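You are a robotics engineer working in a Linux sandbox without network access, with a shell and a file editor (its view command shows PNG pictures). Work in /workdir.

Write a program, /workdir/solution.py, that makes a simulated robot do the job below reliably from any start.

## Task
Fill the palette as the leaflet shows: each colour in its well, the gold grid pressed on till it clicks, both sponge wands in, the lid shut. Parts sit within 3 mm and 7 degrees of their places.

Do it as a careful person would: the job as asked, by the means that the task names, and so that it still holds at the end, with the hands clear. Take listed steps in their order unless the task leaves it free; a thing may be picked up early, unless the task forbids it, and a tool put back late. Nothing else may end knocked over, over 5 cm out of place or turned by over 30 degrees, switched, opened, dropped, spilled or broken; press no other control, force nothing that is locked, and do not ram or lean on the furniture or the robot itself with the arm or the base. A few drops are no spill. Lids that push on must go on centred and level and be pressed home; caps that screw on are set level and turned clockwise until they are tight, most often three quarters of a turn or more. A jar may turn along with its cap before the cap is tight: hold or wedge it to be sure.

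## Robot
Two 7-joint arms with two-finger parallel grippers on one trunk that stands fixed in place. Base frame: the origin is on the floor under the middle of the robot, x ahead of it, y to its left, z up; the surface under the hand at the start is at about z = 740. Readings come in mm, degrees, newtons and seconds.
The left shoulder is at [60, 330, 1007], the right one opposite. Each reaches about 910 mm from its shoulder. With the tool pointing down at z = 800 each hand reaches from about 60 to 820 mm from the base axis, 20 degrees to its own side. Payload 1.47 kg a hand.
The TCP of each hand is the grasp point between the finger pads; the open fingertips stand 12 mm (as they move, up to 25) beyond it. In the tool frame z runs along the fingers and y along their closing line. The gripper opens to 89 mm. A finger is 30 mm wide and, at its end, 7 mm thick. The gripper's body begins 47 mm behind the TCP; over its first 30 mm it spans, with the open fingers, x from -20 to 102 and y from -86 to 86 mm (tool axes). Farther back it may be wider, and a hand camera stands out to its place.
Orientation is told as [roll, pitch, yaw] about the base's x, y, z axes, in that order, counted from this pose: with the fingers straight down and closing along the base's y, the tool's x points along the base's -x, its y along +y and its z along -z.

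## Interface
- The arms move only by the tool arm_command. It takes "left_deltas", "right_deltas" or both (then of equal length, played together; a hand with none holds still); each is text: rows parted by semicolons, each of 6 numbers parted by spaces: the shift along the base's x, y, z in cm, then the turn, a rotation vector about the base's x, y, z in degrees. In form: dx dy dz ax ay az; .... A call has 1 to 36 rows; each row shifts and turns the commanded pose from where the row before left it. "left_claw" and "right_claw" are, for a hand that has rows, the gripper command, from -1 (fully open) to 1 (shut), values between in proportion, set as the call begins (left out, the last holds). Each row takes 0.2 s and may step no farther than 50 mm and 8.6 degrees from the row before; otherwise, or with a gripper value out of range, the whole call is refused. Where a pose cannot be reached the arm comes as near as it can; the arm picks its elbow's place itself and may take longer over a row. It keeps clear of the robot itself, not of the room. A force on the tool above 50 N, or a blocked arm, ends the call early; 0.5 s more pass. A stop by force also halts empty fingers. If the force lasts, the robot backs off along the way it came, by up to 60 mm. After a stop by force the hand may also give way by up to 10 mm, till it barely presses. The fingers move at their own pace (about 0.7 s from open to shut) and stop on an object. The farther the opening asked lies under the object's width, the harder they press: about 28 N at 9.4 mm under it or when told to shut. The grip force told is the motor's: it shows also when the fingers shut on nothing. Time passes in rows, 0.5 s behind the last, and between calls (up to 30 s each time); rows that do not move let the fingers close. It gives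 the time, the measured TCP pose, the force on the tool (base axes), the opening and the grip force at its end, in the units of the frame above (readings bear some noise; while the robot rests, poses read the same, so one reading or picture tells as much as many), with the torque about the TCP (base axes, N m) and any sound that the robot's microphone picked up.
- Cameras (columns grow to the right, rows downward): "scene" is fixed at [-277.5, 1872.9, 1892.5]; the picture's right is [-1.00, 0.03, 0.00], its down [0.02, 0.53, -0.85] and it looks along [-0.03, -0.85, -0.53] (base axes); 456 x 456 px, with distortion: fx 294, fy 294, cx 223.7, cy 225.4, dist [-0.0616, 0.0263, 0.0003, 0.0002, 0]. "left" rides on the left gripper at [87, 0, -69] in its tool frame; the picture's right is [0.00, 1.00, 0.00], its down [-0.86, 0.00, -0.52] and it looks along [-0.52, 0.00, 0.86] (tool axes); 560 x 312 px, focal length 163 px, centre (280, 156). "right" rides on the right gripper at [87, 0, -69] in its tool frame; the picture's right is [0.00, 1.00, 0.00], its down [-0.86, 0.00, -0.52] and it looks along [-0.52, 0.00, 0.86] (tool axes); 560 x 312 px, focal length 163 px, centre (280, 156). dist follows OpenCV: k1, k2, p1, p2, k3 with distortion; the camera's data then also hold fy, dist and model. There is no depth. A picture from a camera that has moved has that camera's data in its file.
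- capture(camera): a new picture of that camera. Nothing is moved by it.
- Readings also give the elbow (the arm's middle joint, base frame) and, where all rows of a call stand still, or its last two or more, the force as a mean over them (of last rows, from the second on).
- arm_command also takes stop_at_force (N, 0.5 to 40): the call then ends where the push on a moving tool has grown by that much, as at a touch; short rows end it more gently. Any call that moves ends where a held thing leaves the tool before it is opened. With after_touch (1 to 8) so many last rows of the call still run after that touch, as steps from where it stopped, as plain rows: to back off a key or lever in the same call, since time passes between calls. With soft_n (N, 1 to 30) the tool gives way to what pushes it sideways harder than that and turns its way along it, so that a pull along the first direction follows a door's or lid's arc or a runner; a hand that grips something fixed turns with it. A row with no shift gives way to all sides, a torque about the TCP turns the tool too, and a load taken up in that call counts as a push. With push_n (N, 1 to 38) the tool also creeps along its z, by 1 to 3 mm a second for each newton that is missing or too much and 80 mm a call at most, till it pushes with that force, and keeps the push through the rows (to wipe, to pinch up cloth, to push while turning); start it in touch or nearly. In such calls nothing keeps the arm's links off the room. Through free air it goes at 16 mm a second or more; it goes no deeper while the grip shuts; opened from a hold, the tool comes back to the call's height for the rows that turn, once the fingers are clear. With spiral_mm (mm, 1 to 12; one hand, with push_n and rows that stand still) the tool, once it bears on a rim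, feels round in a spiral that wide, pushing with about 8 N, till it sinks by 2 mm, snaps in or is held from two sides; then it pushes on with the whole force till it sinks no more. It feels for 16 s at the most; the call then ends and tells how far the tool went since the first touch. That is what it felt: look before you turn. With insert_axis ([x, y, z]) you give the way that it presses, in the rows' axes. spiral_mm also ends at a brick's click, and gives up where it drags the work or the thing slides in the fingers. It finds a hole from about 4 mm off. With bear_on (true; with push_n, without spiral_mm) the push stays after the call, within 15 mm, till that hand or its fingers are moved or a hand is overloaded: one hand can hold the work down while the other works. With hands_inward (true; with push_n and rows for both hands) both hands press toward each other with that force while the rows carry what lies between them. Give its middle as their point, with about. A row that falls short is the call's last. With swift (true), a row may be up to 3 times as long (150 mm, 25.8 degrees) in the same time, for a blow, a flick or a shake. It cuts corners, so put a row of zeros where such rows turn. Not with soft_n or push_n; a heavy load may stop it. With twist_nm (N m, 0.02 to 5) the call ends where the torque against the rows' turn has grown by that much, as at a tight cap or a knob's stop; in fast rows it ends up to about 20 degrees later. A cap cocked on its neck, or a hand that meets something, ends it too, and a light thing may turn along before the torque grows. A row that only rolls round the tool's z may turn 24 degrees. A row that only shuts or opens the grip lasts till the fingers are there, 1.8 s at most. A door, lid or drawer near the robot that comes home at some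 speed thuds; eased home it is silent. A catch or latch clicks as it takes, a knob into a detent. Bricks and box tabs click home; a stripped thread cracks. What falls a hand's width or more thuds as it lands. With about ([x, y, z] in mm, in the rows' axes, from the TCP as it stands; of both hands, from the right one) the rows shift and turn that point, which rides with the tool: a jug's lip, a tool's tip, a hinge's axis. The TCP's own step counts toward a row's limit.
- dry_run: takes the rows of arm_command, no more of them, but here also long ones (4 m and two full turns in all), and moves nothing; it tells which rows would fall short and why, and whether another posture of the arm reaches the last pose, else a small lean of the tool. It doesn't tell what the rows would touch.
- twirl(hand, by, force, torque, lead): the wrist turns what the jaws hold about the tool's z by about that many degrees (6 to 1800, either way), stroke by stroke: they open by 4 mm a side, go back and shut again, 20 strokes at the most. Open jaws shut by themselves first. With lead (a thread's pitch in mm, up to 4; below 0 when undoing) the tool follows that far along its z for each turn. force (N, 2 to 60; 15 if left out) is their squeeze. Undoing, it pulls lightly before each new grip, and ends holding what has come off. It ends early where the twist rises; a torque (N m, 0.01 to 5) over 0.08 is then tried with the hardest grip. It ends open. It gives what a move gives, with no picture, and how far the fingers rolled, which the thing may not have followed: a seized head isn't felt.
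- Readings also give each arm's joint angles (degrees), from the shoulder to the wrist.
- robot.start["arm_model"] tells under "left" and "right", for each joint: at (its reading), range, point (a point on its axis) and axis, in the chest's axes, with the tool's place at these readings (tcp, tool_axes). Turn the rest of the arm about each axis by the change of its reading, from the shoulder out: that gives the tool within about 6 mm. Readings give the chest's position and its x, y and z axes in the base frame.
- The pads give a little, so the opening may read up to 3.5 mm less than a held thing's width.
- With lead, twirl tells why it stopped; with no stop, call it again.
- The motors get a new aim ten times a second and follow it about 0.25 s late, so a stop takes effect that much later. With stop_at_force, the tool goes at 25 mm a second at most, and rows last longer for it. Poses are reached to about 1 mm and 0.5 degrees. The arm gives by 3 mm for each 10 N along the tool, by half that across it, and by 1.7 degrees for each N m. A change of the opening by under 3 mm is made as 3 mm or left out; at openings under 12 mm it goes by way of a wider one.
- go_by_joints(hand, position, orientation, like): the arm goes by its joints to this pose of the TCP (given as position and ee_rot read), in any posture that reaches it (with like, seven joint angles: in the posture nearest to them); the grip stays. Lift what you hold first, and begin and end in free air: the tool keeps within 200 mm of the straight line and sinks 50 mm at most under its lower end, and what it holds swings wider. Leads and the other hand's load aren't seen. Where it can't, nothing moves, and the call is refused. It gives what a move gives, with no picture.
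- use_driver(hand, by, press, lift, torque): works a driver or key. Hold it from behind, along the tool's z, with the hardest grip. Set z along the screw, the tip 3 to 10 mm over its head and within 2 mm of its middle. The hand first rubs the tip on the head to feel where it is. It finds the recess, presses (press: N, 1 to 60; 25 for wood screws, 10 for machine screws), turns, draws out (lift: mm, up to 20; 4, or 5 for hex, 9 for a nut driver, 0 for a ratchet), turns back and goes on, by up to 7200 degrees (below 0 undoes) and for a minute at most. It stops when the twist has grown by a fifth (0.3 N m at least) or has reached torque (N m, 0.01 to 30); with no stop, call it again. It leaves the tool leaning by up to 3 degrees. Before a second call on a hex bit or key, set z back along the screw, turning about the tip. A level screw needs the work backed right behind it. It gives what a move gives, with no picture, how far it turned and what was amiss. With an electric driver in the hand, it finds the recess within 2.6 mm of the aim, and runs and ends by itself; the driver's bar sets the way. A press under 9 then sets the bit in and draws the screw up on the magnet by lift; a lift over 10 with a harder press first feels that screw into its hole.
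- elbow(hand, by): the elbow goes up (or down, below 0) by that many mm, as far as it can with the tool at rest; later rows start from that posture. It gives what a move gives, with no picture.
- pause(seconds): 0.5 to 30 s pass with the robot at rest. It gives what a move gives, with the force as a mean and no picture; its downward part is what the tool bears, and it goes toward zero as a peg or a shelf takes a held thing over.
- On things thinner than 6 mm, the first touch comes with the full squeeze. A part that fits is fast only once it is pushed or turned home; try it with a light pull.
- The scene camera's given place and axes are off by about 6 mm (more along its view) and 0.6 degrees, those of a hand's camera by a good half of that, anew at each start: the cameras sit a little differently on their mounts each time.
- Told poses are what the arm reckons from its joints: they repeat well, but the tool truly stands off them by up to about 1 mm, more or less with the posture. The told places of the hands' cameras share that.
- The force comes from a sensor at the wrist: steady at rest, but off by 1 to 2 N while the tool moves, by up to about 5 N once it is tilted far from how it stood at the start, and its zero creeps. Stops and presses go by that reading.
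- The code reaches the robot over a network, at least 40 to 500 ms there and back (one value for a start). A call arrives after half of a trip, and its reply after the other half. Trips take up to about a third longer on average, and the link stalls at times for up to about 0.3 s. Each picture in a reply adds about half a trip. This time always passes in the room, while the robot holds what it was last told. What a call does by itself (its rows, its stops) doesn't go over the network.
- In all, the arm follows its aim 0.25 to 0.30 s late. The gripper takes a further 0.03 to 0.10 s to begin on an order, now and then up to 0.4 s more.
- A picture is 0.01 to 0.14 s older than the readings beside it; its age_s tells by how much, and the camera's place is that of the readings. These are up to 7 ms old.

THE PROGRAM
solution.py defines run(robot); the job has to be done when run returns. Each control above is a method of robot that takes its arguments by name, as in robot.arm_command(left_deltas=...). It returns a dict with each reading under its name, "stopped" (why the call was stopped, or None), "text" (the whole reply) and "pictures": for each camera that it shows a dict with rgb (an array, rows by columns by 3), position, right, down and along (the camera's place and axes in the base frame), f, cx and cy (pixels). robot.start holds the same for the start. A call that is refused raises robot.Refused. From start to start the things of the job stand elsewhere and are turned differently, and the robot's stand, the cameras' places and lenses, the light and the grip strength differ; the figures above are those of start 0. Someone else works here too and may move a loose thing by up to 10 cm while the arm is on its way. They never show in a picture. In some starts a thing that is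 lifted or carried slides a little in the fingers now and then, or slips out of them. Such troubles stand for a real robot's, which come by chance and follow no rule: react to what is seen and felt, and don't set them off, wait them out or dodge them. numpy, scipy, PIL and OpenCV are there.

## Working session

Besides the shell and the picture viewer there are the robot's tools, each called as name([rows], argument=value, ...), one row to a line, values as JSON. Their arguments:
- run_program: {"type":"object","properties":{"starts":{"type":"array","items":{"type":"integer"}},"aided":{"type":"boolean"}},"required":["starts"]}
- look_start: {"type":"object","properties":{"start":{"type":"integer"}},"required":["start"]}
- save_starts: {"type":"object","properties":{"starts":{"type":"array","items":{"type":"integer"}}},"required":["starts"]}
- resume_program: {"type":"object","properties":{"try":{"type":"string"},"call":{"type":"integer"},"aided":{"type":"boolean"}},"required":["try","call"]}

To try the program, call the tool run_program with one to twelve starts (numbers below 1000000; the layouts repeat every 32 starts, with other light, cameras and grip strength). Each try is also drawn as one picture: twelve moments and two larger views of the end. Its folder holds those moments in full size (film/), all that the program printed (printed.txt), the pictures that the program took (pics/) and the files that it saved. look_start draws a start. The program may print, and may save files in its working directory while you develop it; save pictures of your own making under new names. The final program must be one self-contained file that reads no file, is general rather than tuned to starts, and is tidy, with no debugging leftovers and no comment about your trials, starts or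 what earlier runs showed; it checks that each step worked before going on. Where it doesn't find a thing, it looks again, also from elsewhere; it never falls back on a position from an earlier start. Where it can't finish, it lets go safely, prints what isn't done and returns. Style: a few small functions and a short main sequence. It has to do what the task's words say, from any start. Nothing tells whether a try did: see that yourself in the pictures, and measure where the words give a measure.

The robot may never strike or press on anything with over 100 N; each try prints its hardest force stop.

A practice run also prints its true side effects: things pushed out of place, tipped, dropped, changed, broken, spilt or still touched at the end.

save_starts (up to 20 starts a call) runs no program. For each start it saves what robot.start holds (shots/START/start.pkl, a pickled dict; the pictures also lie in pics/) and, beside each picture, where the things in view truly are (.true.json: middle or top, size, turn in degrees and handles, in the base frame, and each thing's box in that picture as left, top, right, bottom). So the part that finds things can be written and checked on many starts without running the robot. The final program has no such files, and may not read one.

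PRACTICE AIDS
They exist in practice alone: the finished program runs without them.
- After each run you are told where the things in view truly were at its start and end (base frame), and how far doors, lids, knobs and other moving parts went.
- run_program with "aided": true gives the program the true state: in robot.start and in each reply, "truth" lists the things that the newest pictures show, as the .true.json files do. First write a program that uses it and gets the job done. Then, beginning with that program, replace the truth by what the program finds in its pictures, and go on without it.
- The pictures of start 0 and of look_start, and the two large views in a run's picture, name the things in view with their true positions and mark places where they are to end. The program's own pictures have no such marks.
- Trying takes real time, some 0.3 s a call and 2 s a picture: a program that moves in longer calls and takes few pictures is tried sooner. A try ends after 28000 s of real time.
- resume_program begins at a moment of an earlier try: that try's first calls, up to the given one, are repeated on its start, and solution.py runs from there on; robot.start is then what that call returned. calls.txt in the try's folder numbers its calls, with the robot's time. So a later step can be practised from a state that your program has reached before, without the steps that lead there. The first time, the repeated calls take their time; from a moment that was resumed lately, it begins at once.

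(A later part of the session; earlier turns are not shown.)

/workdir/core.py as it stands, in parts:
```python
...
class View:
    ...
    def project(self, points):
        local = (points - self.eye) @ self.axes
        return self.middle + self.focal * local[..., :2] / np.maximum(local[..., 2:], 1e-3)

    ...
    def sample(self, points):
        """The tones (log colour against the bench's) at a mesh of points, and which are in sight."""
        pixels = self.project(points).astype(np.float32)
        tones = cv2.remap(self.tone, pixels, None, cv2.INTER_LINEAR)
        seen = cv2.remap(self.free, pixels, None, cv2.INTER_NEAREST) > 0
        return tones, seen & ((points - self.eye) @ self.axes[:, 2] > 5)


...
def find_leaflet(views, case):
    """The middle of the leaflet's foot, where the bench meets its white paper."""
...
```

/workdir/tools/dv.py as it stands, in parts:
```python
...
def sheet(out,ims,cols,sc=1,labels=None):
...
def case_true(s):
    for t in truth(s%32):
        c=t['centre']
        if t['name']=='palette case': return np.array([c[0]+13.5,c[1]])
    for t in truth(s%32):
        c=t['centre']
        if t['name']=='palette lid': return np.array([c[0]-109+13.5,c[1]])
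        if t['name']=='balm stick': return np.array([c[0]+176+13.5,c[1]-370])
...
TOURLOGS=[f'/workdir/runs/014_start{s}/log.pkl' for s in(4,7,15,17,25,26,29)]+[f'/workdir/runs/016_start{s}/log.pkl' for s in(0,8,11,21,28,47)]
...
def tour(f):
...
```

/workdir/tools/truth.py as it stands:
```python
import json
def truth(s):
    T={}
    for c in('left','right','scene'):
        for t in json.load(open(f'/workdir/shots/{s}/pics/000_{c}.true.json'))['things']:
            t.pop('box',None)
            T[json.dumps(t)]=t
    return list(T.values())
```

```bash
cd /workdir; cat src/p5_bench.py; cat tools/dv.py tools/rec.py; ls; ls tools runs 2>/dev/null
```

```text
HINGE = (65.5, 0.0, 10.0)
LID_LENGTH = 165.0
LID_OPEN, LID_UPRIGHT = 112.0, 81.0
FLOOR = [block(np.array([500, 0, TABLE, 0]), (-600, 600), (-900, 900), (-40, 0))]


class Bench:
    """What is known of the things on the bench, and the ways between them."""

    def __init__(self, hands, case):
        self.hands, self.case = hands, case
        self.active = None
        self.lid = LID_OPEN
        self.leaflet = np.array([*at(case, 208, 0, -12), case[3]])
        self.pans = [Pan(f"{colour} pan", (*well, 4, 0)) for colour, well in zip(COLOURS, WELLS)]
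        self.grid = Grid("gold grid", (0, 0, 9, 0))
        self.wands = [Wand("inner wand", (-70, 0, 2.5, 90)), Wand("outer wand", (-84.3, 0, 2.5, 90))]
        self.parts = [*self.pans, self.grid, *self.wands]
        self.rest = []
        self.shunned = []
        hands["right"].arm.elbow_bound = case[1] - 270

    def tall_things(self, lid=None):
        """The lid, the leaflet, the row of bottles and the wall, as boxes."""
        hinge = np.array([*at(self.case, *HINGE), self.case[3]])
        return [block(hinge, (-LID_LENGTH - 3, 4), (-64, 64), (-2, 5), turn(0, lid or self.lid, 0)),
                block(self.leaflet, (-6, 100), (-330, 330), (0, 320), turn(0, 27, 0)),
                block(self.case, (-215, 115), (345, 560), (-12, 82)),
                block(self.case, (-400, 500), (-500, -415), (-12, 900))]

    def low_things(self, but=None):
        """The case in its nest, the wands' rest and the parts, as boxes."""
        spans = [((-109, 84), (-85, 85), (-12, -6)), ((-104, 72), (-70, 70), (-12, 0)), ((-95, -61), (-61, 61), (0, 8))]
        rest = [] if isinstance(but, Wand) and but.place is not None and but.place[2] > TABLE + 12 else self.rest
        return ([block(self.case, *span) for span in spans] + [block(wand, (-44, 44), (-18, 18), (-15, 3)) for wand in rest]
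                + [block(part.place, *part.spans) for part in self.parts if part is not but and part.place is not None])

    def all_things(self):
        return FLOOR + self.tall_things() + self.low_things()

    def pose(self, x, y, height, yaw, lean=(0.0, 0.0)):
        """A pose given in the case's axes, at a height over the bench."""
        return make_pose([*at(self.case, x, y)[:2], TABLE + height], self.case[3] + yaw, lean)

    def detours(self, start, goal):
        """Ways from a pose to another, the shortest first: straight, round the case, over the lid."""
        spots = [start[:3], goal[:3]] + [at(self.case, x, y) for x in (-130, -40, 120) for y in (-190, 0, 190)]
        ways = [[goal]]
        for height in (max(start[2], goal[2]), TABLE + 140, TABLE + 235):
            ends = [make_pose([*pose[:2], max(height, pose[2])], pose[3], pose[4:]) for pose in (start, goal)]
            ways.append([*ends, goal])
            for spot in spots:
                first, last = (make_pose([*spot[:2], height], pose[3], pose[4:]) for pose in (start, goal))
                ways += [[ends[0], *middle, ends[1], goal] for middle in ([first], [last], [first, last])]
        for side in (-170, 170):
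            first, last = (pose + (0, self.case[1] + side - pose[1], 0, 0, 0, 0) for pose in (start, goal))
            ways += [[first, goal], [last, goal], [first, last, goal]]
        return sorted(ways, key=lambda way: sum(np.linalg.norm(step[:3]) + abs(step[3]) + 10 * step.any()
                                                for step in np.diff([start, *way], axis=0)))

    def way(self, hand, goal, opening=None):
        """The rows of a way to a pose that keeps clear of things and within the arm's reach, or None."""
        boxes, ends = self.all_things(), np.array([hand.aim, goal])
        room, slack = hand.room(ends, boxes, opening) - 1.5, min(8.0, posture(hand.side, hand.aim)[1] - 2)
        ways = self.detours(hand.aim, goal)
        for margin, stride in ((12.0, 30.0 if hand.load else 45.0), (2.5, 15.0)):
            for way in ways:
                poses = along([hand.aim, *way], 15)
                needed = np.min(room + 0.2 * np.linalg.norm(poses[:, None, :3] - ends[:, :3], axis=-1), 1)
                if within_reach(hand.side, poses[1:], slack).all() and np.all(hand.room(poses, boxes, opening) > np.minimum(needed, margin)):
                    return along([hand.aim, *way], stride)
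        return None

    def fly(self, hand, goal, opening=None):
        """Takes a hand to a pose, and minds its elbow on the way."""
        poses = self.way(hand, for_arm(hand.side, goal), opening)
        if poses is None:
            raise Trouble(f"no clear way for the {hand.side} hand")
        while len(poses):
            if hand.good_for(poses) < len(poses) and hand.room(hand.aim, self.all_things())[0] > 18:
                hand.swivel(poses)
            count = max(hand.good_for(poses), 3)
            hand.follow(poses[:count], opening, 48.0)
            poses = poses[count:]

    def park(self, hand):
        spot = np.array([340, 480 if hand.side == "left" else self.case[1] - 260, TABLE + 280])
        self.fly(hand, make_pose(spot, middle_yaw(hand.side, spot) + (-100 if hand.side == "left" else 100)))

    def travel(self, hand, goal, opening=None):
        """Takes a hand to a pose, with the other one out of its way."""
        if hand is not self.active:
            self.park(self.hands["left" if hand.side == "right" else "right"])
            self.active = hand
        self.fly(hand, goal, opening)

    def sightings(self, part, view, height):
        """The places in a view that may be this part's, being no other part's."""
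        taken = [other.place for other in self.parts if other is not part and other.place is not None
                 and type(other) is type(part)]
        return [place for place in part.seen_in(view, self.case, height)
                if all(np.linalg.norm(place[:2] - other[:2]) > 9 for other in taken)]

    def locate(self, part, views):
        """Sets a part's place, with its height, from the views that agree on it. Tells how many they are."""
        seen = [(view.eye, place) for view in views for place in self.sightings(part, view, part.found_at)]
        groups = [[ray for ray in seen if np.linalg.norm(ray[1][:2] - place[:2]) < 22] for _, place in seen]
        group = max(groups, key=len, default=[])
        if group:
            across = [np.eye(3) - np.outer(*[unit(place[:3] - eye)] * 2) for eye, place in group]
            eye, nearest = min(group, key=lambda ray: np.linalg.norm(ray[1][:3] - ray[0]))
            height = np.linalg.solve(sum(across) + 0.005 * np.eye(3), 0.005 * nearest[:3]
                                     + sum(matrix @ ray[0] for matrix, ray in zip(across, group)))[2]
            height = next((level for level in (part.found_at, TABLE - part.spans[2][0]) if abs(level - height) < 3.5), height)
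            part.place = np.array([*eye + (nearest[:3] - eye) * (height - eye[2]) / (nearest[2] - eye[2]), nearest[3]])
        return len(group)

    def note_pans(self, view):
        """Takes note of loose pans that a view shows somewhere new."""
        loose = {pan.name.split()[0]: pan for pan in self.pans if not pan.seated and pan.place is not None}
        for colour, place in find_pans(view, self.case, list(loose)).items():
            if all(np.linalg.norm(place[:2] - pan.place[:2]) > 12 for pan in loose.values()):
                loose[colour].place = place

    def remeasure(self, views):
        """Follows the case, which has some play in its nest: by its own edges, or by the grid on it."""
        rise, edges, quality = (8, GRID_EDGES, GOLDNESS) if self.grid.seated else (0, CASE_EDGES, DARKNESS)
        place = fit_edges(views, self.case + (0, 0, rise, 0), edges, quality, 4.0)
        if place is not None:
            self.case = place - (0, 0, rise, 0)

    def workable(self, hand, part, place, grips, boxes):
        """The grips with which a hand can work at a place, the best first, each with its cost there."""
        poses = np.array([[grip.pose(hand.side, place, rise) for grip in grips] for rise in (0, HOVER)])
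        blocks = hand_blocks(part.approach)
        span, slack = posture(hand.side, poses)
        room = np.min([gaps(row, blocks, boxes) for row in poses], 0)
        possible = within_reach(hand.side, poses).all(0) & (room > 2.5) & (gaps(poses[0], blocks, FLOOR) > 1)
        costs = 3 * np.maximum(10 - room, 0) + 0.5 * np.maximum(25 - slack.min(0), 0) + np.maximum(span.max(0) - 625, 0)
        for side, pose in self.shunned:
            costs += 80 * (side == hand.side) * (np.abs(poses[1] - pose).max(1) < 20)
        options = [(cost + grip.cost, grip) for cost, grip, good in zip(costs, grips, possible) if good]
        return sorted(options, key=lambda option: option[0])

    def seat_grips(self, hand, part, grip):
        grips = [Grip(grip.anchor, twist) for twist in part.seat_twists]
        return [] if grip.tilt else self.workable(hand, part, part.goal(self.case), grips, self.tall_things(LID_OPEN))

    def hidden(self, part):
        """Whether a part lies so close behind the open lid that no good grip gets at it."""
        x, y, _ = in_local(self.case, part.place)
        if x < HINGE[0] or abs(y) > 110:
            return False
        boxes = self.tall_things(LID_OPEN) + self.low_things(part)
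        return not any(cost < 32 for hand in self.hands.values()
                       for cost, _ in self.workable(hand, part, part.place, part.grips(), boxes))

    def picks(self, part, place):
        """Ways to take a part from a place, the best first, as (hand, grip, grip that seats it or None)."""
        options, boxes = [], self.tall_things() + self.low_things(part)
        for hand in self.hands.values():
            for cost, grip in self.workable(hand, part, place, part.grips(), boxes):
                yaw = grip.pose(hand.side, place)[3]
                seats = [(more + abs(seat.pose(hand.side, part.goal(self.case))[3] - yaw) / 12, seat)
                         for more, seat in self.seat_grips(hand, part, grip)]
                more, seat = min(seats, key=lambda option: option[0], default=(90, None))
                options.append((cost + more + 12 * (hand is not self.active), hand, grip, seat))
        return [option[1:] for option in sorted(options, key=lambda option: option[0])]

    def free_spot(self, hand, part, grip):
        """A clear place on the bench where a hand can lay a part, and from where the part can be seated."""
        reach = part.spans[0][1] * 1.42 + 12
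        spots = [np.array([*at(self.case, x, y)[:2], TABLE - part.spans[2][0], self.case[3]])
                 for x in np.arange(reach - 245, 41, 24) for y in range(-288, 289, 24)]
        boxes = self.tall_things() + self.low_things(part) + [block(wand, (-44, 44), (-18, 18), (-15, 3)) for wand in self.rest]
        room = gaps([make_pose(spot, spot[3]) for spot in spots], np.array([[-reach, reach, -reach, reach, -50, 0]]), boxes)
        middle = (hand.aim[:3] + at(self.case, -200)) / 2
        grips = [Grip(grip.anchor, twist, grip.tilt) for twist in part.twists]
        for spot in sorted(itertools.compress(spots, room > 0), key=lambda spot: np.linalg.norm(spot[:3] - middle)):
            options = self.workable(hand, part, spot, grips, boxes)
            if options and any(seat and not pick.cost for _, pick, seat in self.picks(part, spot)[:3]):
                return spot, min(options, key=lambda option: option[0] + abs(option[1].pose(hand.side, spot)[3] - hand.aim[3]) / 12)[1]
        raise Trouble(f"no free spot for the {part.name}")
import sys,pickle,glob,os; sys.path[:0]=['/workdir','/workdir/tools']
import numpy as np,cv2
def build():
    s='\n\n'.join(open(f).read().rstrip('\n')+'\n' for f in sorted(glob.glob('/workdir/src/p*.py')))
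    open('/workdir/core.py','w').write(s)
build()
from core import *
from truth import truth
def pkl_view(f,mount=np.zeros(6)):
    p=pickle.load(open(f,'rb')); v=View(p,p['tcp'],p['R'],p['w'],np.array(mount,float)); v.truth=p.get('truth'); return v
def start_views(s):
    d=pickle.load(open(f'/workdir/shots/{s}/start.pkl','rb'))
    return [View(d['pictures'][h],np.array(d[h+'_position']),Rotation.from_euler('xyz',d[h+'_ee_rot'],degrees=True).as_matrix()@DOWN,d[h+'_grip_width']) for h in('left','right')]
def sheet(out,ims,cols,sc=1,labels=None):
    h=max(i.shape[0] for i in ims);w=max(i.shape[1] for i in ims);o=[]
    for k,i in enumerate(ims):
        i=np.clip(i,0,255).astype(np.uint8)
        if i.ndim==2:i=np.dstack([i]*3)
        b=np.zeros((h,w,3),np.uint8);b[:i.shape[0],:i.shape[1]]=i
        b=cv2.resize(b,None,fx=sc,fy=sc,interpolation=cv2.INTER_CUBIC if sc>=1 else cv2.INTER_AREA)
        if labels: cv2.putText(b,str(labels[k]),(3,14),0,.5,(255,255,0),1)
        o.append(b)
    while len(o)%cols:o.append(o[0]*0)
    cv2.imwrite(out,np.vstack([np.hstack(o[i:i+cols]) for i in range(0,len(o),cols)])[...,::-1])
def case_true(s):
    for t in truth(s%32):
        c=t['centre']
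        if t['name']=='palette case': return np.array([c[0]+13.5,c[1]])
    for t in truth(s%32):
        c=t['centre']
        if t['name']=='palette lid': return np.array([c[0]-109+13.5,c[1]])
        if t['name']=='balm stick': return np.array([c[0]+176+13.5,c[1]-370])
from rec import load
ORDER='cream yellow orange pink red brown green blue purple'.split()
TOURLOGS=[f'/workdir/runs/014_start{s}/log.pkl' for s in(4,7,15,17,25,26,29)]+[f'/workdir/runs/016_start{s}/log.pkl' for s in(0,8,11,21,28,47)]
def view_of(r,h,mount=np.zeros(6)):
    v=View(r['pictures'][h],np.array(r[h+'_position']),Rotation.from_euler('xyz',r[h+'_ee_rot'],degrees=True).as_matrix()@DOWN,r[h+'_grip_width'],mount); v.side=h; v.truth=r.get('truth'); return v
def views_in(L,only=None):
    V=[]
    for n,(k,a,r) in enumerate(L):
        if 'right_position' in r: last=r
        if k=='capture' and (only is None or n in only): V.append(view_of({**last,**r},a['camera'])); V[-1].call=n
    return V
def tour(f):
    L=load(f); V=views_in(L)
    T={}
    for k,a,r in L:
        for t in r.get('truth',[]):
            n=t['name'].split()[0] if 'pan' in t['name'] else t['name']
            if n=='sponge wand':
                n='wand0' if 'wand0' not in T or np.allclose(T['wand0']['centre'],t['centre'],atol=3) else 'wand1'
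            T.setdefault(n,t)
    return V,T,L[0][2]
"""dev proxy: logs every call, pickles replies for offline replay"""
import pickle,time,numpy as np
class Rec:
    def __init__(s,robot,name='log.pkl'):
        s._r=robot; s.start=robot.start; s.Refused=robot.Refused; s.f=open(name,'wb'); s.n=0; s.t=open('trace.txt','w')
        pickle.dump(('start',{},robot.start),s.f)
    def __getattr__(s,k):
        def call(**a):
            r=getattr(s._r,k)(**a); s.n+=1
            pickle.dump((k,a,r),s.f); s.f.flush()
            h=a.get('hand') or a.get('camera') or ('left' if 'left_deltas' in a else 'right')
            if h+'_position' in r:
                n=len(a.get(h+'_deltas','').split(';'))
                print(s.n,k,h,n,{x:(round(y,2) if isinstance(y,float) else y) for x,y in a.items() if 'deltas' not in x and x not in('hand','camera')},r['clock'],r[h+'_position'],r[h+'_ee_rot'],'F',r[h+'_contact_force'],'w',r[h+'_grip_width'],'J',[round(v) for v in r[h+'_joint angles']],'E',[round(v) for v in r[h+'_elbow']],(r['stopped'] or '')[:90],r.get('heard',''),file=s.t,flush=True)
            else: print(s.n,k,h,r.get('text','')[:200].replace('\n',' '),file=s.t,flush=True)
            return r
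        return call
def load(f):
    out=[]
    with open(f,'rb') as h:
        while True:
            try: out.append(pickle.load(h))
            except EOFError: return out
__pycache__
core.py
dev.py
pics
runs
shots
solution.py
src
start0
tools
view
runs:
002_start1
004_start0
005_start0
006_start6
007_start8
008_start8
009_start1
010_start1
011_start1
012_start1
013_start1
014_start0
014_start11
014_start15
014_start17
014_start21
014_start25
014_start26
014_start28
014_start29
014_start4
014_start7
014_start8
015_start7
016_start0
016_start11
016_start21
016_start28
016_start47
016_start8

tools:
__pycache__
cal0.py
dv.py
geo.py
lay.py
m1.py
mont.py
mounts.pkl
plan0.py
rec.py
show.py
t1.py
t10.py
t11.py
t12.py
t13.py
t2.py
t3.py
t4.py
t5.py
t6.py
t7.py
t8.py
t9.py
truth.py
```

```bash
cd /workdir; cat dev.py | head -150; cat tools/plan0.py; cat solution.py
```

```text
import numpy as np, cv2, pickle, os
from scipy.spatial.transform import Rotation as Rot
R0=np.diag([-1.,1,-1])
def ori(roll=0,pitch=0,yaw=0): return Rot.from_euler('xyz',[roll,pitch,yaw],degrees=True).as_matrix()@R0
class Arm:
    def __init__(s,robot,side,sh):
        s.robot=robot;s.side=side;s.sh=sh
    @property
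    def r(s): return s.sh['r']
    @property
    def p(s): return np.array(s.r[s.side+'_position'],float)
    @property
    def R(s): return ori(*s.r[s.side+'_ee_rot'])
    @property
    def F(s): return np.array(s.r[s.side+'_contact_force'],float)
    @property
    def w(s): return s.r[s.side+'_grip_width']
    def info(s,tag=''):
        r=s.r;k=s.side
        print(tag,k,'t',r['clock'],r[k+'_position'],r[k+'_ee_rot'],'F',r[k+'_contact_force'],'T',r[k+'_torque'],'w',r[k+'_grip_width'],r[k+'_gripper_force'],'J',r[k+'_joint angles'],'stop',r['stopped'],{a:b for a,b in r.items() if 'sound' in a})
    def rows(s,rows,claw=None,**kw):
        txt='; '.join(' '.join(f'{v:.4f}' for v in r) for r in rows)
        a={s.side+'_deltas':txt}
        if claw is not None: a[s.side+'_claw']=claw
        s.sh['r']=s.robot.arm_command(**a,**kw)
        return s.r
    def go(s,p,R=None,step=40,claw=None,**kw):
        R=s.R if R is None else R
        d=np.array(p,float)-s.p; rv=Rot.from_matrix(R@s.R.T).as_rotvec(degrees=True)
        n=int(max(1,np.ceil(np.linalg.norm(d)/step),np.ceil(np.linalg.norm(rv)/8)))
        return s.rows([[*(d/n/10),*(rv/n)]]*n,claw,**kw)
    def grip(s,w,n=4):
        return s.rows([[0]*6]*n,float(np.clip(1-2*w/89,-1,1)))
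    def snap(s,name):
        r=s.robot.capture(camera=s.side)
        pic=dict(r['pictures'][s.side]); pic['tcp']=s.p; pic['R']=s.R; pic['w']=s.w; pic['truth']=r.get('truth')
        pickle.dump(pic,open(name+'.pkl','wb'))
        return pic
def arms(robot):
    sh={'r':robot.start}
    return Arm(robot,'left',sh),Arm(robot,'right',sh)
class Kin:
    def __init__(s,start,side):
        m=start['arm_model'][side]; C=np.array(start['chest axes']).T; c=np.array(start['chest position'])
        s.q0=np.array(m['at']); s.lim=np.array(m['range']); s.pt=np.array(m['point'])@C.T+c; s.ax=np.array(m['axis'])@C.T
        s.ax/=np.linalg.norm(s.ax,axis=1)[:,None]
        s.tcp=C@m['tcp']+c; s.R=C@np.array(m['tool_axes']).T; s.sign=1 if side=='left' else -1
    def fk(s,q):
        R=np.eye(3);t=np.zeros(3);P=[];A=[]
        M=Rot.from_rotvec(s.ax*np.radians(q-s.q0)[:,None]).as_matrix()
        for i in range(7):
            P.append(R@s.pt[i]+t);A.append(R@s.ax[i])
            t=t+R@(s.pt[i]-M[i]@s.pt[i]);R=R@M[i]
        return R@s.tcp+t,R@s.R,np.array(P),np.array(A)
    def ik(s,p,R,out=90):
        p=np.array(p,float);d=p-200*R[:,2]-s.pt[0]; az=np.degrees(np.arctan2(d[1],d[0]))
        n=s.sign*np.array([-d[1],d[0],0])/np.hypot(d[0],d[1])
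        yaw=np.degrees(np.arctan2(R[0,1]*-1,R[1,1]))
        q=np.array([-s.sign*az-35,35,40,110,-25,55,0.]); q[6]=(s.sign*(yaw-az)+20)%360-180
        for it in range(60):
            t,Q,P,A=s.fk(q)
            e=np.r_[p-t,200*Rot.from_matrix(R@Q.T).as_rotvec(),0.05*(out-(P[3]-P[0])@n)]
            J=np.vstack([np.cross(A,t-P).T,200*A.T,0.05*np.cross(A,P[3]-P)@n*(np.arange(7)<3)])
            dq=np.degrees(np.linalg.solve(J.T@J+4*np.eye(7),J.T@e))
            q=q+dq*min(1,20/np.abs(dq).max())
            if np.abs(dq).max()<.02:break
        q[6]=(q[6]+180)%360-180
        return q,np.linalg.norm(e[:6]),it
def rpy(R): return Rot.from_matrix(R@R0).as_euler('xyz',degrees=True).tolist()
def joints(A,p,R):
    q,e,_=Kin(A.robot.start,A.side).ik(p,R)
    A.sh['r']=A.robot.go_by_joints(hand=A.side,position=[float(v) for v in p],orientation=rpy(R),like=q.round(2).tolist())
    print('like',q.round(1),e)
def thing(r,name): return [t for t in r.get('truth',[]) if t['name']==name]
ORDER='cream yellow orange pink red brown green blue purple'.split()
SH={'left':np.array([60,330.]),'right':np.array([60,-330.])}
def az(A,p): d=np.array(p[:2])-SH[A.side]; return np.degrees(np.arctan2(d[1],d[0]))
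def yaw_now(A):
    y=A.r[A.side+'_ee_rot'][2]; q7=A.r[A.side+'_joint angles'][6]; s=1 if A.side=='left' else -1
    e=az(A,A.p)+s*(q7+180)
    return y+360*round((e-y)/360)
def travel(A,p,yaw,pitch=0,claw=None,step=45):
    y0=yaw_now(A); p0=A.p; R=A.R; pt0=rpy(ori(0,0,-y0)@R0@R)[1]
    n=int(max(1,np.ceil(np.linalg.norm(np.array(p)-p0)/step),np.ceil((abs(yaw-y0)+abs(pitch-pt0))/8)))
    rows=[]
    for i in range(1,n+1):
        Q=ori(0,pt0+(pitch-pt0)*i/n,y0+(yaw-y0)*i/n)
        rows.append([*((np.array(p)-p0)/n/10),*Rot.from_matrix(Q@R.T).as_rotvec(degrees=True)]); R=Q
    for i in range(0,n,36): A.rows(rows[i:i+36],claw)
    if A.r['stopped'] or np.linalg.norm(A.p-p)>3: A.info('SHORT')
def fine(A,p,R):
    for i in range(3):
        if np.linalg.norm(A.p-p)<.3 and np.linalg.norm(Rot.from_matrix(R@A.R.T).as_rotvec(degrees=True))<.3: break
        A.go(p,R)
    return i
def cl(w): return float(np.clip(1-2*w/89,-1,1))
def tr(r,name): return [t for t in r.get('truth',[]) if t['name'].startswith(name)]
def extra(r): return {k:v for k,v in r.items() if not k.startswith(('left','right','chest')) and k not in('text','truth','pictures','clock')}
from dv import *
import time
class Fake:
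    def __init__(s,st): s.start=st
def bench_for(s):
    st=pickle.load(open(f'/workdir/shots/{s}/start.pkl','rb')); r=Fake(st)
    H={h:Hand(r,h) for h in('left','right')}
    b=Bench(H,np.array([*case_true(s),752,0.])); T=truth(s); w=[]
    for t in T:
        c=t['centre']
        for p in b.pans:
            if t['name'].startswith(p.name.split()[0]+' col'): p.place=np.array([c[0],c[1],748,t['yaw']],float)
        if t['name']=='gold grid': b.grid.place=np.array([c[0],c[1],748,t['yaw']],float)
        if t['name']=='sponge wand': w.append(np.array([*c,t['yaw']+90],float))
    for a,p in zip(b.wands,w): a.place=p
    b.rest=w; b.leaflet[0]=max(b.case[0]+214,max(p.place[0] for p in b.pans if p.place is not None)+45)
    for h in H.values():
        spot=np.array([340,480 if h.side=='left' else b.case[1]-260,1020]); h.aim=make_pose(spot,middle_yaw(h.side,spot)+(-100 if h.side=='left' else 100))
    return b
if __name__=='__main__':
  for s in map(int,sys.argv[1:]) if sys.argv[1:] else range(32):
    b=bench_for(s); out=[]; t0=time.time(); b.active=b.hands['right']
    hid=[p for p in b.pans if p.place is not None and b.hidden(p)]
    for n,p in enumerate(hid+b.parts):
        if p.place is None: continue
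        b.lid=LID_UPRIGHT if n<len(hid) else 111
        for k in range(1 if n<len(hid) else 2):
            for h,g,seat in b.picks(p,p.place):
                if b.way(h,g.pose(h.side,p.place,HOVER),p.approach) is not None: break
            else: out.append(f'NONE {p.name} {in_local(b.case,p.place)[:2].round()}'); break
            if n<len(hid): seat=None; out.append('*')
            b.active=h; h.aim=g.pose(h.side,p.place,HOVER); h.load=p.load(g); h.reply={**h.reply,h.side+'_grip_width':p.width}
            gp=gaps(g.pose(h.side,p.place),hand_blocks(p.approach),b.tall_things())[0]
            tag=h.side[0].upper()+(f'[{p.name[:3]} {in_local(b.case,p.place)[:2].round().astype(int)} t{g.tilt} r{g.roll} s{wrap(g.twist-p.twists[0],90):.0f} g{gp:.0f}{"" if seat else " relay"}]' if g.cost or not seat else '')
            goal=p.goal(b.case)
            if not seat:
                try: goal,put=b.free_spot(h,p,g)
                except Trouble as e: out.append(tag+str(e)); h.load=None; break
            else: put=seat
            p.place=None
            if b.way(h,put.pose(h.side,goal,HOVER)) is None: tag+='NOWAY'
            h.aim=put.pose(h.side,goal,HOVER); h.load=None; p.place=goal; out.append(tag)
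            if seat: p.seated=True; break
    print(s,''.join(out),round(time.time()-t0),flush=True)
import sys,time; sys.path[:0]=['/workdir','/workdir/tools']
from core import *
from rec import Rec
def run(robot):
    robot=Rec(robot)
    L,R=Hand(robot,'left'),Hand(robot,'right')
    b=Bench(spot_case([h.view_of(robot.start) for h in (L,R)]))
    R.arm.elbow_bound=b.case[1]-270
    for h,o in((L,R),(R,L)):
        b.park(o)
        for x,y,z,yaw,*lean in TOURS[h.side]:
            try:
                b.travel(h,b.pose(x,y,z,yaw,*lean)); h.look()
            except Trouble as e: print(e,x,y,z,yaw)
    print(R.reply['clock'])
```

```bash
cd /workdir; for r in 009 010 011 012 013; do echo == $r; ls runs/${r}_start1; done; cat runs/013_start1/printed.txt | cut -c1-220 | head -80
```

```text
== 009
calls.txt
film
film.png
g0.pkl
g1.pkl
g2.pkl
g3.pkl
g4.pkl
g5.pkl
g6.pkl
g7.pkl
g8.pkl
h0.pkl
h1.pkl
h2.pkl
h3.pkl
h4.pkl
h5.pkl
h6.pkl
h7.pkl
h8.pkl
i0.pkl
i1.pkl
i2.pkl
i3.pkl
i4.pkl
i5.pkl
i6.pkl
i7.pkl
i8.pkl
pics
printed.txt
solution.py
== 010
a.pkl
b.pkl
c.pkl
calls.txt
d.pkl
e.pkl
f.pkl
film
film.png
g.pkl
pics
printed.txt
solution.py
== 011
calls.txt
d.pkl
e.pkl
f.pkl
film
film.png
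g.pkl
pics
printed.txt
solution.py
== 012
a0.pkl
b0.pkl
c0.pkl
calls.txt
d0.pkl
e0.pkl
film
film.png
pics
printed.txt
solution.py
== 013
c0.pkl
c1.pkl
calls.txt
d0.pkl
d1.pkl
e0.pkl
e1.pkl
film
film.png
l0.pkl
l1.pkl
m0.pkl
m10.pkl
m100.pkl
m15.pkl
m2.pkl
m25.pkl
m35.pkl
m45.pkl
m5.pkl
m55.pkl
m65.pkl
m75.pkl
m80.pkl
m90.pkl
n.pkl
pics
printed.txt
solution.py
z.pkl
 right t 356.2 [516.0, -120.4, 789.5] [-0.2, -0.3, -90.1] F [0.2, 0.3, 0.1] T [-0.04, 0.03, 0.02] w 5.2 26.4 J [9.5, 22.3, 15.6, 120.6, -9.8, 38.5, -58.2] stop None {}
down right t 359.2 [516.5, -120.2, 782.0] [-0.2, -0.3, -90.1] F [0.3, 0.4, 0.1] T [-0.05, 0.04, 0.02] w 5.2 26.3 J [9.7, 23.3, 15.3, 120.6, -10.2, 37.5, -57.9] stop stopped in row 7 (right hand): the force on the tool ch
[ 516.5 -120.2  777.8] [{'name': 'sponge wand', 'centre': [494.0, -336.0, 755.0], 'size': [8.0, 8.0, 87.0], 'yaw': -149.0, 'tilt': 90, 'foot_top_z': [750.0, 760.0]}, {'name': 'sponge wand', 'centre': [516.0, -120.0, 758.
open right t 361.7 [516.8, -119.8, 783.9] [-0.1, -0.2, -90.0] F [-0.9, 0.0, 2.8] T [0.02, 0.04, 0.04] w 9.9 0.0 J [9.6, 23.1, 15.4, 120.6, -10.1, 37.6, -58.1] stop None {}
[{'name': 'sponge wand', 'centre': [494.0, -336.0, 755.0], 'size': [8.0, 8.0, 87.0], 'yaw': -149.0, 'tilt': 90, 'foot_top_z': [750.0, 760.0]}, {'name': 'sponge wand', 'centre': [516.0, -120.0, 754.0], 'size': [8.0, 8.0, 
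 right t 375.2 [502.2, -119.3, 789.4] [-0.1, -0.1, -90.0] F [0.3, 0.4, -0.3] T [-0.06, 0.04, 0.01] w 5.6 27.4 J [9.4, 20.5, 16.3, 123.7, -9.5, 37.1, -57.7] stop None {}
down right t 378.4 [502.1, -119.3, 778.0] [-0.1, -0.1, -90.0] F [-0.4, 0.0, 2.0] T [-0.05, 0.06, 0.02] w 5.6 27.0 J [9.7, 22.0, 15.8, 123.8, -10.2, 35.5, -57.2] stop None {}
[ 502.2 -120.2  777.8] [{'name': 'sponge wand', 'centre': [501.0, -119.0, 755.0], 'size': [8.0, 8.0, 87.0], 'yaw': 180.0, 'tilt': 90, 'foot_top_z': [750.0, 760.0]}, {'name': 'sponge wand', 'centre': [516.0, -120.0, 754.0
open right t 380.9 [502.3, -119.2, 778.2] [0.0, -0.1, -90.0] F [0.0, -0.1, 3.1] T [-0.01, 0.03, 0.01] w 9.7 0.1 J [9.7, 22.0, 15.9, 123.8, -10.2, 35.5, -57.2] stop None {}
[{'name': 'sponge wand', 'centre': [501.0, -119.0, 754.0], 'size': [8.0, 8.0, 87.0], 'yaw': 180.0, 'tilt': 90, 'foot_top_z': [750.0, 759.0]}, {'name': 'sponge wand', 'centre': [516.0, -121.0, 754.0], 'size': [8.0, 8.0, 8
 right t 386.8 [714.1, -120.2, 974.1] [19.7, 0.3, -90.0] F [0.4, 0.5, 0.4] T [-0.06, 0.09, 0.0] w 23.9 0.0 J [8.6, 30.0, 14.3, 82.1, -17.5, 51.0, -61.1] stop None {}
l0 [112.0] [0.4 0.5 0.4] {'stopped': None}
 right t 389.4 [705.1, -120.1, 926.9] [20.5, -0.2, -90.0] F [0.6, 0.5, 0.7] T [-0.05, 0.12, 0.0] w 23.9 0.0 J [9.1, 30.1, 13.1, 89.9, -19.9, 42.8, -58.2] stop None {}
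l1 [112.0] [0.6 0.5 0.7] {'stopped': None}
m100 [99.3] [0.5 0.4 0.4] {'stopped': None}
m90 [89.4] [0.6 0.6 0.7] {'stopped': None}
m80 [79.8] [0.4 0.3 0.5] {'stopped': None}
m75 [75.1] [0.6 0.3 0.3] {'stopped': None}
m65 [71.8] [0.6 0.7 0.6] {'stopped': None}
m55 [55.0] [0.5 0.6 0.6] {'stopped': None}
m45 [45.7] [0.2 0.3 1. ] {'stopped': None}
m35 [35.7] [0.4 0.1 0.4] {'stopped': None}
m25 [26.1] [-0.2  0.3  0.7] {'stopped': None}
m15 [17.0] [0.2 0.5 0.6] {'stopped': None}
m10 [11.8] [-0.2  0.5  0.4] {'stopped': None}
m5 [7.0] [0.2 0.2 0.2] {'stopped': None}
m2 [4.6] [-0.7  0.6  0.4] {'stopped': None}
m0 [2.6] [-0.1 -0.1  0.5] {'stopped': None}
n [-0.0] [0.7 0.3 0.9] {'stopped': None, 'heard': 'click'}
touch right t 436.6 [506.4, -120.0, 788.0] [-0.4, 0.1, -0.2] F [0.2, 0.0, 0.9] T [-0.02, 0.06, 0.01] w 0.0 22.2 J [-4.4, 23.7, 30.2, 122.2, -19.3, 38.9, -140.8] stop stopped in row 9 (right hand): the force on the tool c
[ 506.5 -119.9  787.9] [-1.3 -0.8  4.6] {'stopped': None}
[ 506.5 -119.9  787.8] [-3.5 -1.8  9.1] {'stopped': None}
[ 506.5 -119.8  787.8] [-5.4 -2.9 13.7] {'stopped': None}
[ 506.5 -119.8  787.7] [-7.3 -3.9 17.7] {'stopped': None}
[ 506.5 -119.7  787.6] [-9.4 -4.7 22.1] {'stopped': None}
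[ 506.5 -119.6  787.6] [-11.2  -6.   26.6] {'stopped': None}
z [-0.0] [ 0.1  0.4 -0.2] {'stopped': None}
```

```bash
cd /workdir; for r in 009 010 011 012 013; do echo == $r; cat runs/${r}_start1/solution.py | cut -c1-200; done; cat runs/011_start1/printed.txt | cut -c1-200 | tail -22
```

```text
== 009
import sys,time,os; sys.path.insert(0,'/workdir')
from dev import *
def run(robot):
    L,R=arms(robot)
    T=robot.start['truth']
    L.go([380,330,1030],ori(0,0,20))
    R.go([420,-200,1030],ori())
    R.sh['r']=robot.elbow(hand='right',by=200)
    travel(R,[420,-200,1000],-20); R.info('ready')
    R.sh['r']=robot.elbow(hand='right',by=200)
    O=np.array([585.5,-120,0])
    for k,name in enumerate(ORDER):
        t=tr(robot.start,name)[0]; c=np.array(t['centre']); a=az(R,c)
        yaw=min((t['yaw']+90*j for j in range(-6,3) if t['yaw']+90*j<a-15),key=abs)
        travel(R,[*R.p[:2],830],yaw_now(R))
        travel(R,[c[0],c[1],830],yaw,claw=cl(42))
        R.go([c[0],c[1],780],ori(0,0,yaw)); p=np.array([c[0],c[1],740+25.3+3.8]); n=fine(R,p,ori(0,0,yaw))
        R.snap(f'g{k}')
        R.grip(20); R.info('grip%d'%n)
        R.go(R.p+[0,0,50]); 
        w=O+[38-38*(k//3),38-38*(k%3),0]
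        travel(R,w+[0,0,820],0); 
        R.go(w+[0,0,788],ori()); n=fine(R,w+[0,0,788],ori()); pic=R.snap(f'h{k}'); print(name,n,R.p,R.r['right_ee_rot'],R.r['right_joint angles'],tr(pic,name))
        R.rows([[0,0,-.15,0,0,0]]*9,stop_at_force=3); R.info('down'); print(extra(R.r))
        R.grip(32); R.info('open')
        R.go(R.p+[0,0,40]); pic=R.snap(f'i{k}'); print(w,tr(pic,name))
== 010
import sys,time,os; sys.path.insert(0,'/workdir')
from dev import *
def run(robot):
    L,R=arms(robot)
    robot_start=robot.start
    L.sh['r']=robot.pause(seconds=0.5)
    travel(R,[430,-300,950],-20)
    # repeatability
    for d in ([0,0,0],[0,0,0],[0,0,0],[0,0,-.1],[0,0,-.1],[0,0,-.1],[.03,0,0],[.03,0,0],[.03,0,0],[0,0,-1],[0,0,1],[0,0,-1],[0,0,1]):
        p=R.p; R.rows([[*d,0,0,0]]); print(d,(R.p-p).round(1),R.r['right_ee_rot'])
    for d in ([0,0,-1],[0,0,1],[0,0,-1],[0,0,1]):
        p=R.p; R.rows([[*d,0,0,0]]+[[0]*6]*5); print('hold',d,(R.p-p).round(1),R.r['right_ee_rot'])
    O=np.array([585.5,-119.5,0])
    g=np.array([687,107,0])+[-19,19,0]
    travel(L,g+[0,0,850],45,claw=cl(46.7)); L.info()
    L.go(g+[0,0,780],ori(0,0,45)); L.snap('a'); L.info()
    d=g+[0,0,767.8]-L.p
    L.rows([[*(d/80),0,0,0]]*8,stop_at_force=4); L.info('down'); L.snap('b')
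    L.grip(32); L.info('grip')
    L.go(L.p+[0,0,40]); L.info('up'); print(tr(L.snap('c'),'gold'))
    t=O+[-19,19,0]
    travel(L,t+[0,0,810],45); L.info()
    L.go(t+[0,0,790],ori(0,0,45)); L.info(); print(tr(L.snap('d'),'gold'))
    L.rows([[0,0,-.15,0,0,0]]*10,stop_at_force=4); L.info('down'); print(tr(L.snap('e'),'gold'))
    L.grip(46.7); L.info()
    L.go(L.p+[0,0,40]); print(tr(L.snap('f'),'gold'))
    L.grip(0)
    for o in ([-19,19,0],[19,-19,0]):
        L.go(O+o+[0,0,795],ori(0,0,45)); 
        L.rows([[0,0,-.15,0,0,0]]*10,stop_at_force=3); L.info('touch')
        for i in range(7):
            L.rows([[0,0,-.1,0,0,0]]); print(L.p,L.F,extra(L.r),tr(L.r,'gold')[0]['centre'] if tr(L.r,'gold') else '')
        L.go(L.p+[0,0,20]);  print(tr(L.snap('g'),'gold'))
== 011
import sys,time,os; sys.path.insert(0,'/workdir')
from dev import *
def run(robot):
    L,R=arms(robot)
    L.sh['r']=robot.pause(seconds=0.5)
    travel(R,[430,-300,950],-20)
    O=np.array([585.5,-119.5,0])
    g=np.array([687,107,0])+[-19,19,0]
    travel(L,g+[0,0,850],45,claw=cl(46.7))
    L.go(g+[0,0,780],ori(0,0,45))
    d=g+[0,0,767.8]-L.p
    L.rows([[*(d/80),0,0,0]]*8,stop_at_force=4)
    L.grip(32); L.info('grip')
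    L.go(L.p+[0,0,40])
    t=O+[-19,19,0]
    travel(L,[t[0]-20,80,810],45)
    travel(L,t+[-10,0,810],45); L.info()
    L.go(t+[0,0,790],ori(0,0,45)); L.info(); print(tr(L.snap('d'),'gold'))
    L.rows([[0,0,-.15,0,0,0]]*10,stop_at_force=4); L.info('down'); print(tr(L.snap('e'),'gold'))
    L.grip(46.7); L.info()
    L.go(L.p+[0,0,40]); print(tr(L.snap('f'),'gold'))
    L.grip(0)
    for o in ([-19,19,0],[19,-19,0]):
        L.go(O+o+[0,0,795],ori(0,0,45)); 
        L.rows([[0,0,-.15,0,0,0]]*10,stop_at_force=3); L.info('touch')
        for i in range(9):
            L.rows([[0,0,-.2,0,0,0]]); print(L.p,L.F,extra(L.r),tr(L.r,'gold')[0]['centre'] if tr(L.r,'gold') else '')
        L.go(L.p+[0,0,30]);  print(tr(L.snap('g'),'gold'))
== 012
import sys,time,os; sys.path.insert(0,'/workdir')
from dev import *
def run(robot):
    L,R=arms(robot)
    L.sh['r']=robot.pause(seconds=0.5)
    L.go(L.p+[-60,0,60]); travel(L,[400,250,950],20)
    O=np.array([586.5,-120.2,0])
    lean=Rot.from_euler('y',-20,degrees=True).as_matrix()@ori(0,0,-90)
    u=-lean[:,2]; n=np.array([u[2],0,-u[0]])
    for k,(c,sx) in enumerate((([531,-314,755],-70),([494,-336,755],-84.3))):
        c=np.array(c,float)
        travel(R,[*R.p[:2],850],yaw_now(R))
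        travel(R,c+[0,0,70],-59,claw=cl(24))
        R.go(c+[0,0,25.3-2.5],ori(0,0,-59),step=20); R.info('at'); R.snap(f'a{k}')
        R.grip(0); R.info('grip')
        R.go(R.p+[0,0,50],ori(0,0,-59)); print(tr(R.snap(f'b{k}'),'sponge'))
        t=O+[sx,0,754.5]+u*22.7
        R.go(t+[0,0,40],lean)
        R.go(t+[0,0,12],lean); R.info(); print(tr(R.snap(f'c{k}'),'sponge'))
        R.rows([[0,0,-.15,0,0,0]]*8,stop_at_force=2.5); R.info('down'); print(t,tr(R.snap(f'd{k}'),'sponge'))
        R.grip(10); R.info('open')
        R.go(R.p+u*30); print(tr(R.snap(f'e{k}'),'sponge'))
    piv=O+[65.5,0,762]
    def edge(a): a=np.radians(a); return piv+165*np.array([-np.cos(a),0,np.sin(a)])
    def lid(nm):
        p=R.snap(nm); print(nm,[t['now'] for t in p['truth'] if 'lid' in t['name']],R.F,extra(R.r))
    R.go([O[0]-70,O[1],980],lean,claw=cl(24)); R.go(edge(112)+[0,0,60],lean); R.info(); lid('l0')
    R.go(edge(112)-n*5+u*(25.4-12),lean,step=10); R.info(); lid('l1')
    for a in (100,90,80,75): R.go(edge(a)-n*10+u*(25.4-12),lean,step=8); lid(f'm{a}')
    for a in (65,55): R.go(edge(a)+n*10+u*(25.4-12),lean,step=8); lid(f'm{a}')
    R.go(edge(55)+n*20+u*(24-12),lean,step=4,claw=cl(45))
    for a,d in ((45,12),(35,12),(25,11),(15,9),(10,7),(5,5),(2,3),(0,0)): R.go(edge(a)+n*21+u*(24-d),lean,step=5); lid(f'm{a}')
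    R.go(R.p+[-8,0,0],lean,step=2); lid('n')
    R.go(R.p+[0,0,40],lean); R.go(O+[-80,0,810],ori(),claw=1);R.go(O+[-80,0,797],ori())
    R.rows([[0,0,-.15,0,0,0]]*10,stop_at_force=3); R.info('touch')
    for i in range(6):
        R.rows([[0,0,-.2,0,0,0]]); print(R.p,R.F,extra(R.r))
    R.go(R.p+[0,0,50]); lid('z')
== 013
import sys,time,os; sys.path.insert(0,'/workdir')
from dev import *
def run(robot):
    L,R=arms(robot)
    L.sh['r']=robot.pause(seconds=0.5)
    L.go(L.p+[-60,0,60]); travel(L,[400,250,950],20)
    O=np.array([586.5,-120.2,0])
    lean=Rot.from_euler('y',-20,degrees=True).as_matrix()@ori(0,0,-90)
    u=-lean[:,2]; n=np.array([u[2],0,-u[0]])
    for k,(c,sx) in enumerate((([531,-314,755],-70),([494,-336,755],-84.3))):
        c=np.array(c,float)
        travel(R,[*R.p[:2],850],yaw_now(R))
        travel(R,c+[0,0,70],-59,claw=cl(24))
        R.go(c+[0,0,25.3-2],ori(0,0,-59),step=20)
        R.grip(0)
        R.go(R.p+[0,0,50],ori(0,0,-59))
        t=O+[sx,0,754.5+23.3]
        R.go(t+[0,0,40],ori(0,0,-90))
        R.go(t+[0,0,12],ori(0,0,-90)); R.info(); R.snap(f'c{k}')
        R.rows([[0,0,-.15,0,0,0]]*8,stop_at_force=2.5); R.info('down'); print(t,tr(R.snap(f'd{k}'),'sponge'))
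        R.grip(10); R.info('open')
        R.go(R.p+[0,0,30]); print(tr(R.snap(f'e{k}'),'sponge'))
    piv=O+[65.5,0,762]
    def edge(a): a=np.radians(a); return piv+165*np.array([-np.cos(a),0,np.sin(a)])
    def lid(nm):
        p=R.snap(nm); print(nm,[t['now'] for t in p['truth'] if 'lid' in t['name']],R.F,extra(R.r))
    R.go([O[0]-70,O[1],980],lean,claw=cl(24)); R.go(edge(112)+[0,0,60],lean); R.info(); lid('l0')
    R.go(edge(112)-n*5+u*(25.4-12),lean,step=10); R.info(); lid('l1')
    for a in (100,90,80,75): R.go(edge(a)-n*10+u*(25.4-12),lean,step=8); lid(f'm{a}')
    for a in (65,55): R.go(edge(a)+n*10+u*(25.4-12),lean,step=8); lid(f'm{a}')
    R.go(edge(55)+n*20+u*(24-12),lean,step=4,claw=cl(45))
    for a,d in ((45,12),(35,12),(25,11),(15,9),(10,7),(5,5),(2,3),(0,0)): R.go(edge(a)+n*21+u*(24-d),lean,step=5); lid(f'm{a}')
    R.go(R.p+[-8,0,0],lean,step=2); lid('n')
    R.go(R.p+[0,0,40],lean); R.go(O+[-80,0,810],ori(),claw=1);R.go(O+[-80,0,797],ori())
    R.rows([[0,0,-.15,0,0,0]]*10,stop_at_force=3); R.info('touch')
    for i in range(6):
        R.rows([[0,0,-.2,0,0,0]]); print(R.p,R.F,extra(R.r))
    R.go(R.p+[0,0,50]); lid('z')
touch left t 306.5 [567.4, -101.0, 785.2] [0.2, 0.1, 45.3] F [0.0, -0.1, 0.3] T [0.05, 0.0, 0.0] w 0.0 21.5 J [40.0, 50.9, 0.5, 71.6, -0.3, 57.7, -94.2] stop stopped in row 10 (left hand): the force o
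[ 567.4 -100.9  785.1] [-0.4 -0.4  2.4] {'stopped': None} [585.0, -119.0, 757.0]
[ 567.7 -101.1  785. ] [-2.3  1.7  5.4] {'stopped': None} [586.0, -120.0, 757.0]
[ 567.6 -101.3  785. ] [-1.7  1.1  7.5] {'stopped': None} [586.0, -120.0, 757.0]
[ 567.7 -101.5  784.9] [-2.9  2.3 10.3] {'stopped': None} [586.0, -120.0, 757.0]
[ 567.9 -101.6  784.8] [-4.3  3.4 13.2] {'stopped': None} [586.0, -120.0, 757.0]
[ 568.4 -102.1  784.4] [-4.7  4.  15.1] {'stopped': None} [586.0, -121.0, 756.0]
[ 568.8 -102.7  784.4] [-5.6  3.8 17.1] {'stopped': None} [587.0, -121.0, 756.0]
[ 568.8 -102.7  784.3] [-7.3  5.4 20.1] {'stopped': None} [587.0, -121.0, 756.0]
[ 568.8 -102.1  783.9] [-8.8  6.9 22.7] {'stopped': None, 'heard': 'snap'} [587.0, -120.0, 756.0]
[{'name': 'gold grid', 'centre': [586.0, -120.0, 756.0], 'size': [122.0, 122.0, 8.0], 'yaw': 90.0, 'tilt': 0, 'foot_top_z': [752.0, 760.0]}]
touch left t 323.6 [604.1, -139.3, 784.1] [-0.1, -0.3, 44.8] F [0.0, -0.3, -0.1] T [0.04, -0.01, 0.01] w 0.0 22.1 J [40.5, 69.1, 1.1, 38.9, -1.4, 71.9, -93.9] stop stopped in row 10 (left hand): the f
[ 604.2 -139.4  784. ] [-1.2  0.5  2.2] {'stopped': None} [586.0, -120.0, 756.0]
[ 604.3 -139.5  784. ] [-2.4  1.6  4.7] {'stopped': None} [587.0, -121.0, 756.0]
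[ 604.3 -139.5  784. ] [-4.   3.1  7.4] {'stopped': None} [587.0, -121.0, 756.0]
[ 604.4 -139.6  784. ] [-5.3  4.2  9.9] {'stopped': None} [587.0, -121.0, 756.0]
[ 604.6 -139.8  784. ] [-6.5  5.3 12.3] {'stopped': None} [587.0, -121.0, 756.0]
[ 604.6 -139.8  783.9] [-7.   4.9 14.8] {'stopped': None} [587.0, -121.0, 756.0]
[ 604.6 -139.8  783.9] [-8.4  6.1 17.4] {'stopped': None} [587.0, -121.0, 756.0]
[ 604.6 -139.8  783.9] [-10.    7.5  20.1] {'stopped': None} [587.0, -121.0, 756.0]
[ 604.6 -139.8  783.9] [-11.2   8.7  22.5] {'stopped': None} [587.0, -121.0, 756.0]
[{'name': 'gold grid', 'centre': [587.0, -120.0, 756.0], 'size': [122.0, 122.0, 8.0], 'yaw': 90.0, 'tilt': 0, 'foot_top_z': [752.0, 760.0]}]
```

```bash
cd /workdir; grep -E "^grip|^down|^open" runs/009_start1/printed.txt | cut -c1-130 | head -9; grep -E "^grip|^down" runs/011_start1/printed.txt | cut -c1-130
cat > tools/t14.py <<'E'
from dv import *
ims=[];lab=[]
for f in TOURLOGS:
    V,T,st=tour(f); s=int(f.split('start')[1].split('/')[0]); case=np.array([*case_true(s),752,0.])
    lf=find_leaflet(V,case)
    u,v=np.meshgrid(np.arange(260,-260,-1.5),np.arange(300,0,-1.5))
    pts=lf[:3]+np.stack([v*np.sin(np.radians(25)),u,v*np.cos(np.radians(25))],-1)
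    best=max(V,key=lambda w:w.sample(pts)[1].mean())
    ims.append(cv2.remap(best.rgb,best.project(pts).astype(np.float32),None,cv2.INTER_LINEAR));lab.append(s)
sheet('view/leaflets.png',ims[:12],4,0.9,lab)
E
cd tools; python t14.py; cd ..; ls tools/view 2>/dev/null; mkdir -p view; sed -i "s#'view/leaflets.png'#'/workdir/view/leaflets.png'#" tools/t14.py; python tools/t14.py
```

```text
grip2 right t 29.7 [493.8, 14.0, 770.1] [0.0, 0.2, 3.0] F [0.3, 0.3, 0.0] T [-0.04, 0.03, 0.02] w 28.0 27.9 J [25.1, 32.6, 14.4, 1
down right t 41.6 [623.7, -82.2, 778.0] [-0.2, 0.1, 0.2] F [0.3, 0.2, 0.9] T [-0.04, 0.03, 0.02] w 28.0 27.0 J [15.0, 41.7, 10.9, 
open right t 43.6 [623.7, -82.2, 778.1] [-0.2, 0.1, 0.2] F [0.1, 0.3, 0.1] T [-0.05, 0.01, 0.02] w 32.1 0.0 J [15.0, 41.7, 10.9, 9
grip2 right t 56.5 [645.9, -290.0, 768.5] [0.4, -0.1, -54.6] F [0.1, 0.2, -0.1] T [-0.04, 0.01, 0.02] w 28.0 27.6 J [4.4, 36.8, -0
down right t 68.8 [623.5, -120.0, 777.5] [-0.1, 0.0, 0.2] F [0.4, 0.2, 0.0] T [-0.04, 0.01, 0.02] w 28.0 27.9 J [11.1, 39.1, 11.2,
open right t 70.7 [623.6, -119.9, 777.9] [-0.1, 0.0, 0.3] F [0.1, 0.2, 0.1] T [-0.04, 0.02, 0.02] w 32.1 0.2 J [11.1, 39.1, 11.2, 
grip2 right t 86.0 [628.9, -402.2, 768.5] [0.0, 0.2, -93.0] F [0.5, 0.2, 0.1] T [-0.03, 0.07, 0.02] w 28.0 27.1 J [-0.2, 35.1, -8.
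down right t 99.0 [624.0, -157.7, 776.8] [-0.2, 0.2, 0.2] F [0.7, 0.2, 0.7] T [-0.04, 0.02, 0.04] w 28.0 27.2 J [7.0, 37.4, 11.7, 
open right t 101.0 [624.0, -157.7, 776.9] [-0.2, 0.2, 0.2] F [0.3, 0.2, 0.0] T [-0.03, 0.05, 0.03] w 32.1 0.0 J [7.0, 37.4, 11.7, 
grip left t 286.6 [667.6, 125.9, 768.4] [-0.3, 0.2, 45.3] F [0.4, -0.1, 0.1] T [0.03, 0.02, -0.01] w 40.7 24.1 J [20.4, 46.7, -2.5
down left t 295.4 [566.3, -100.6, 787.8] [-0.2, 0.4, 44.8] F [0.3, -0.1, -0.5] T [0.03, -0.02, -0.02] w 40.7 23.8 J [40.3, 50.0, 0
```

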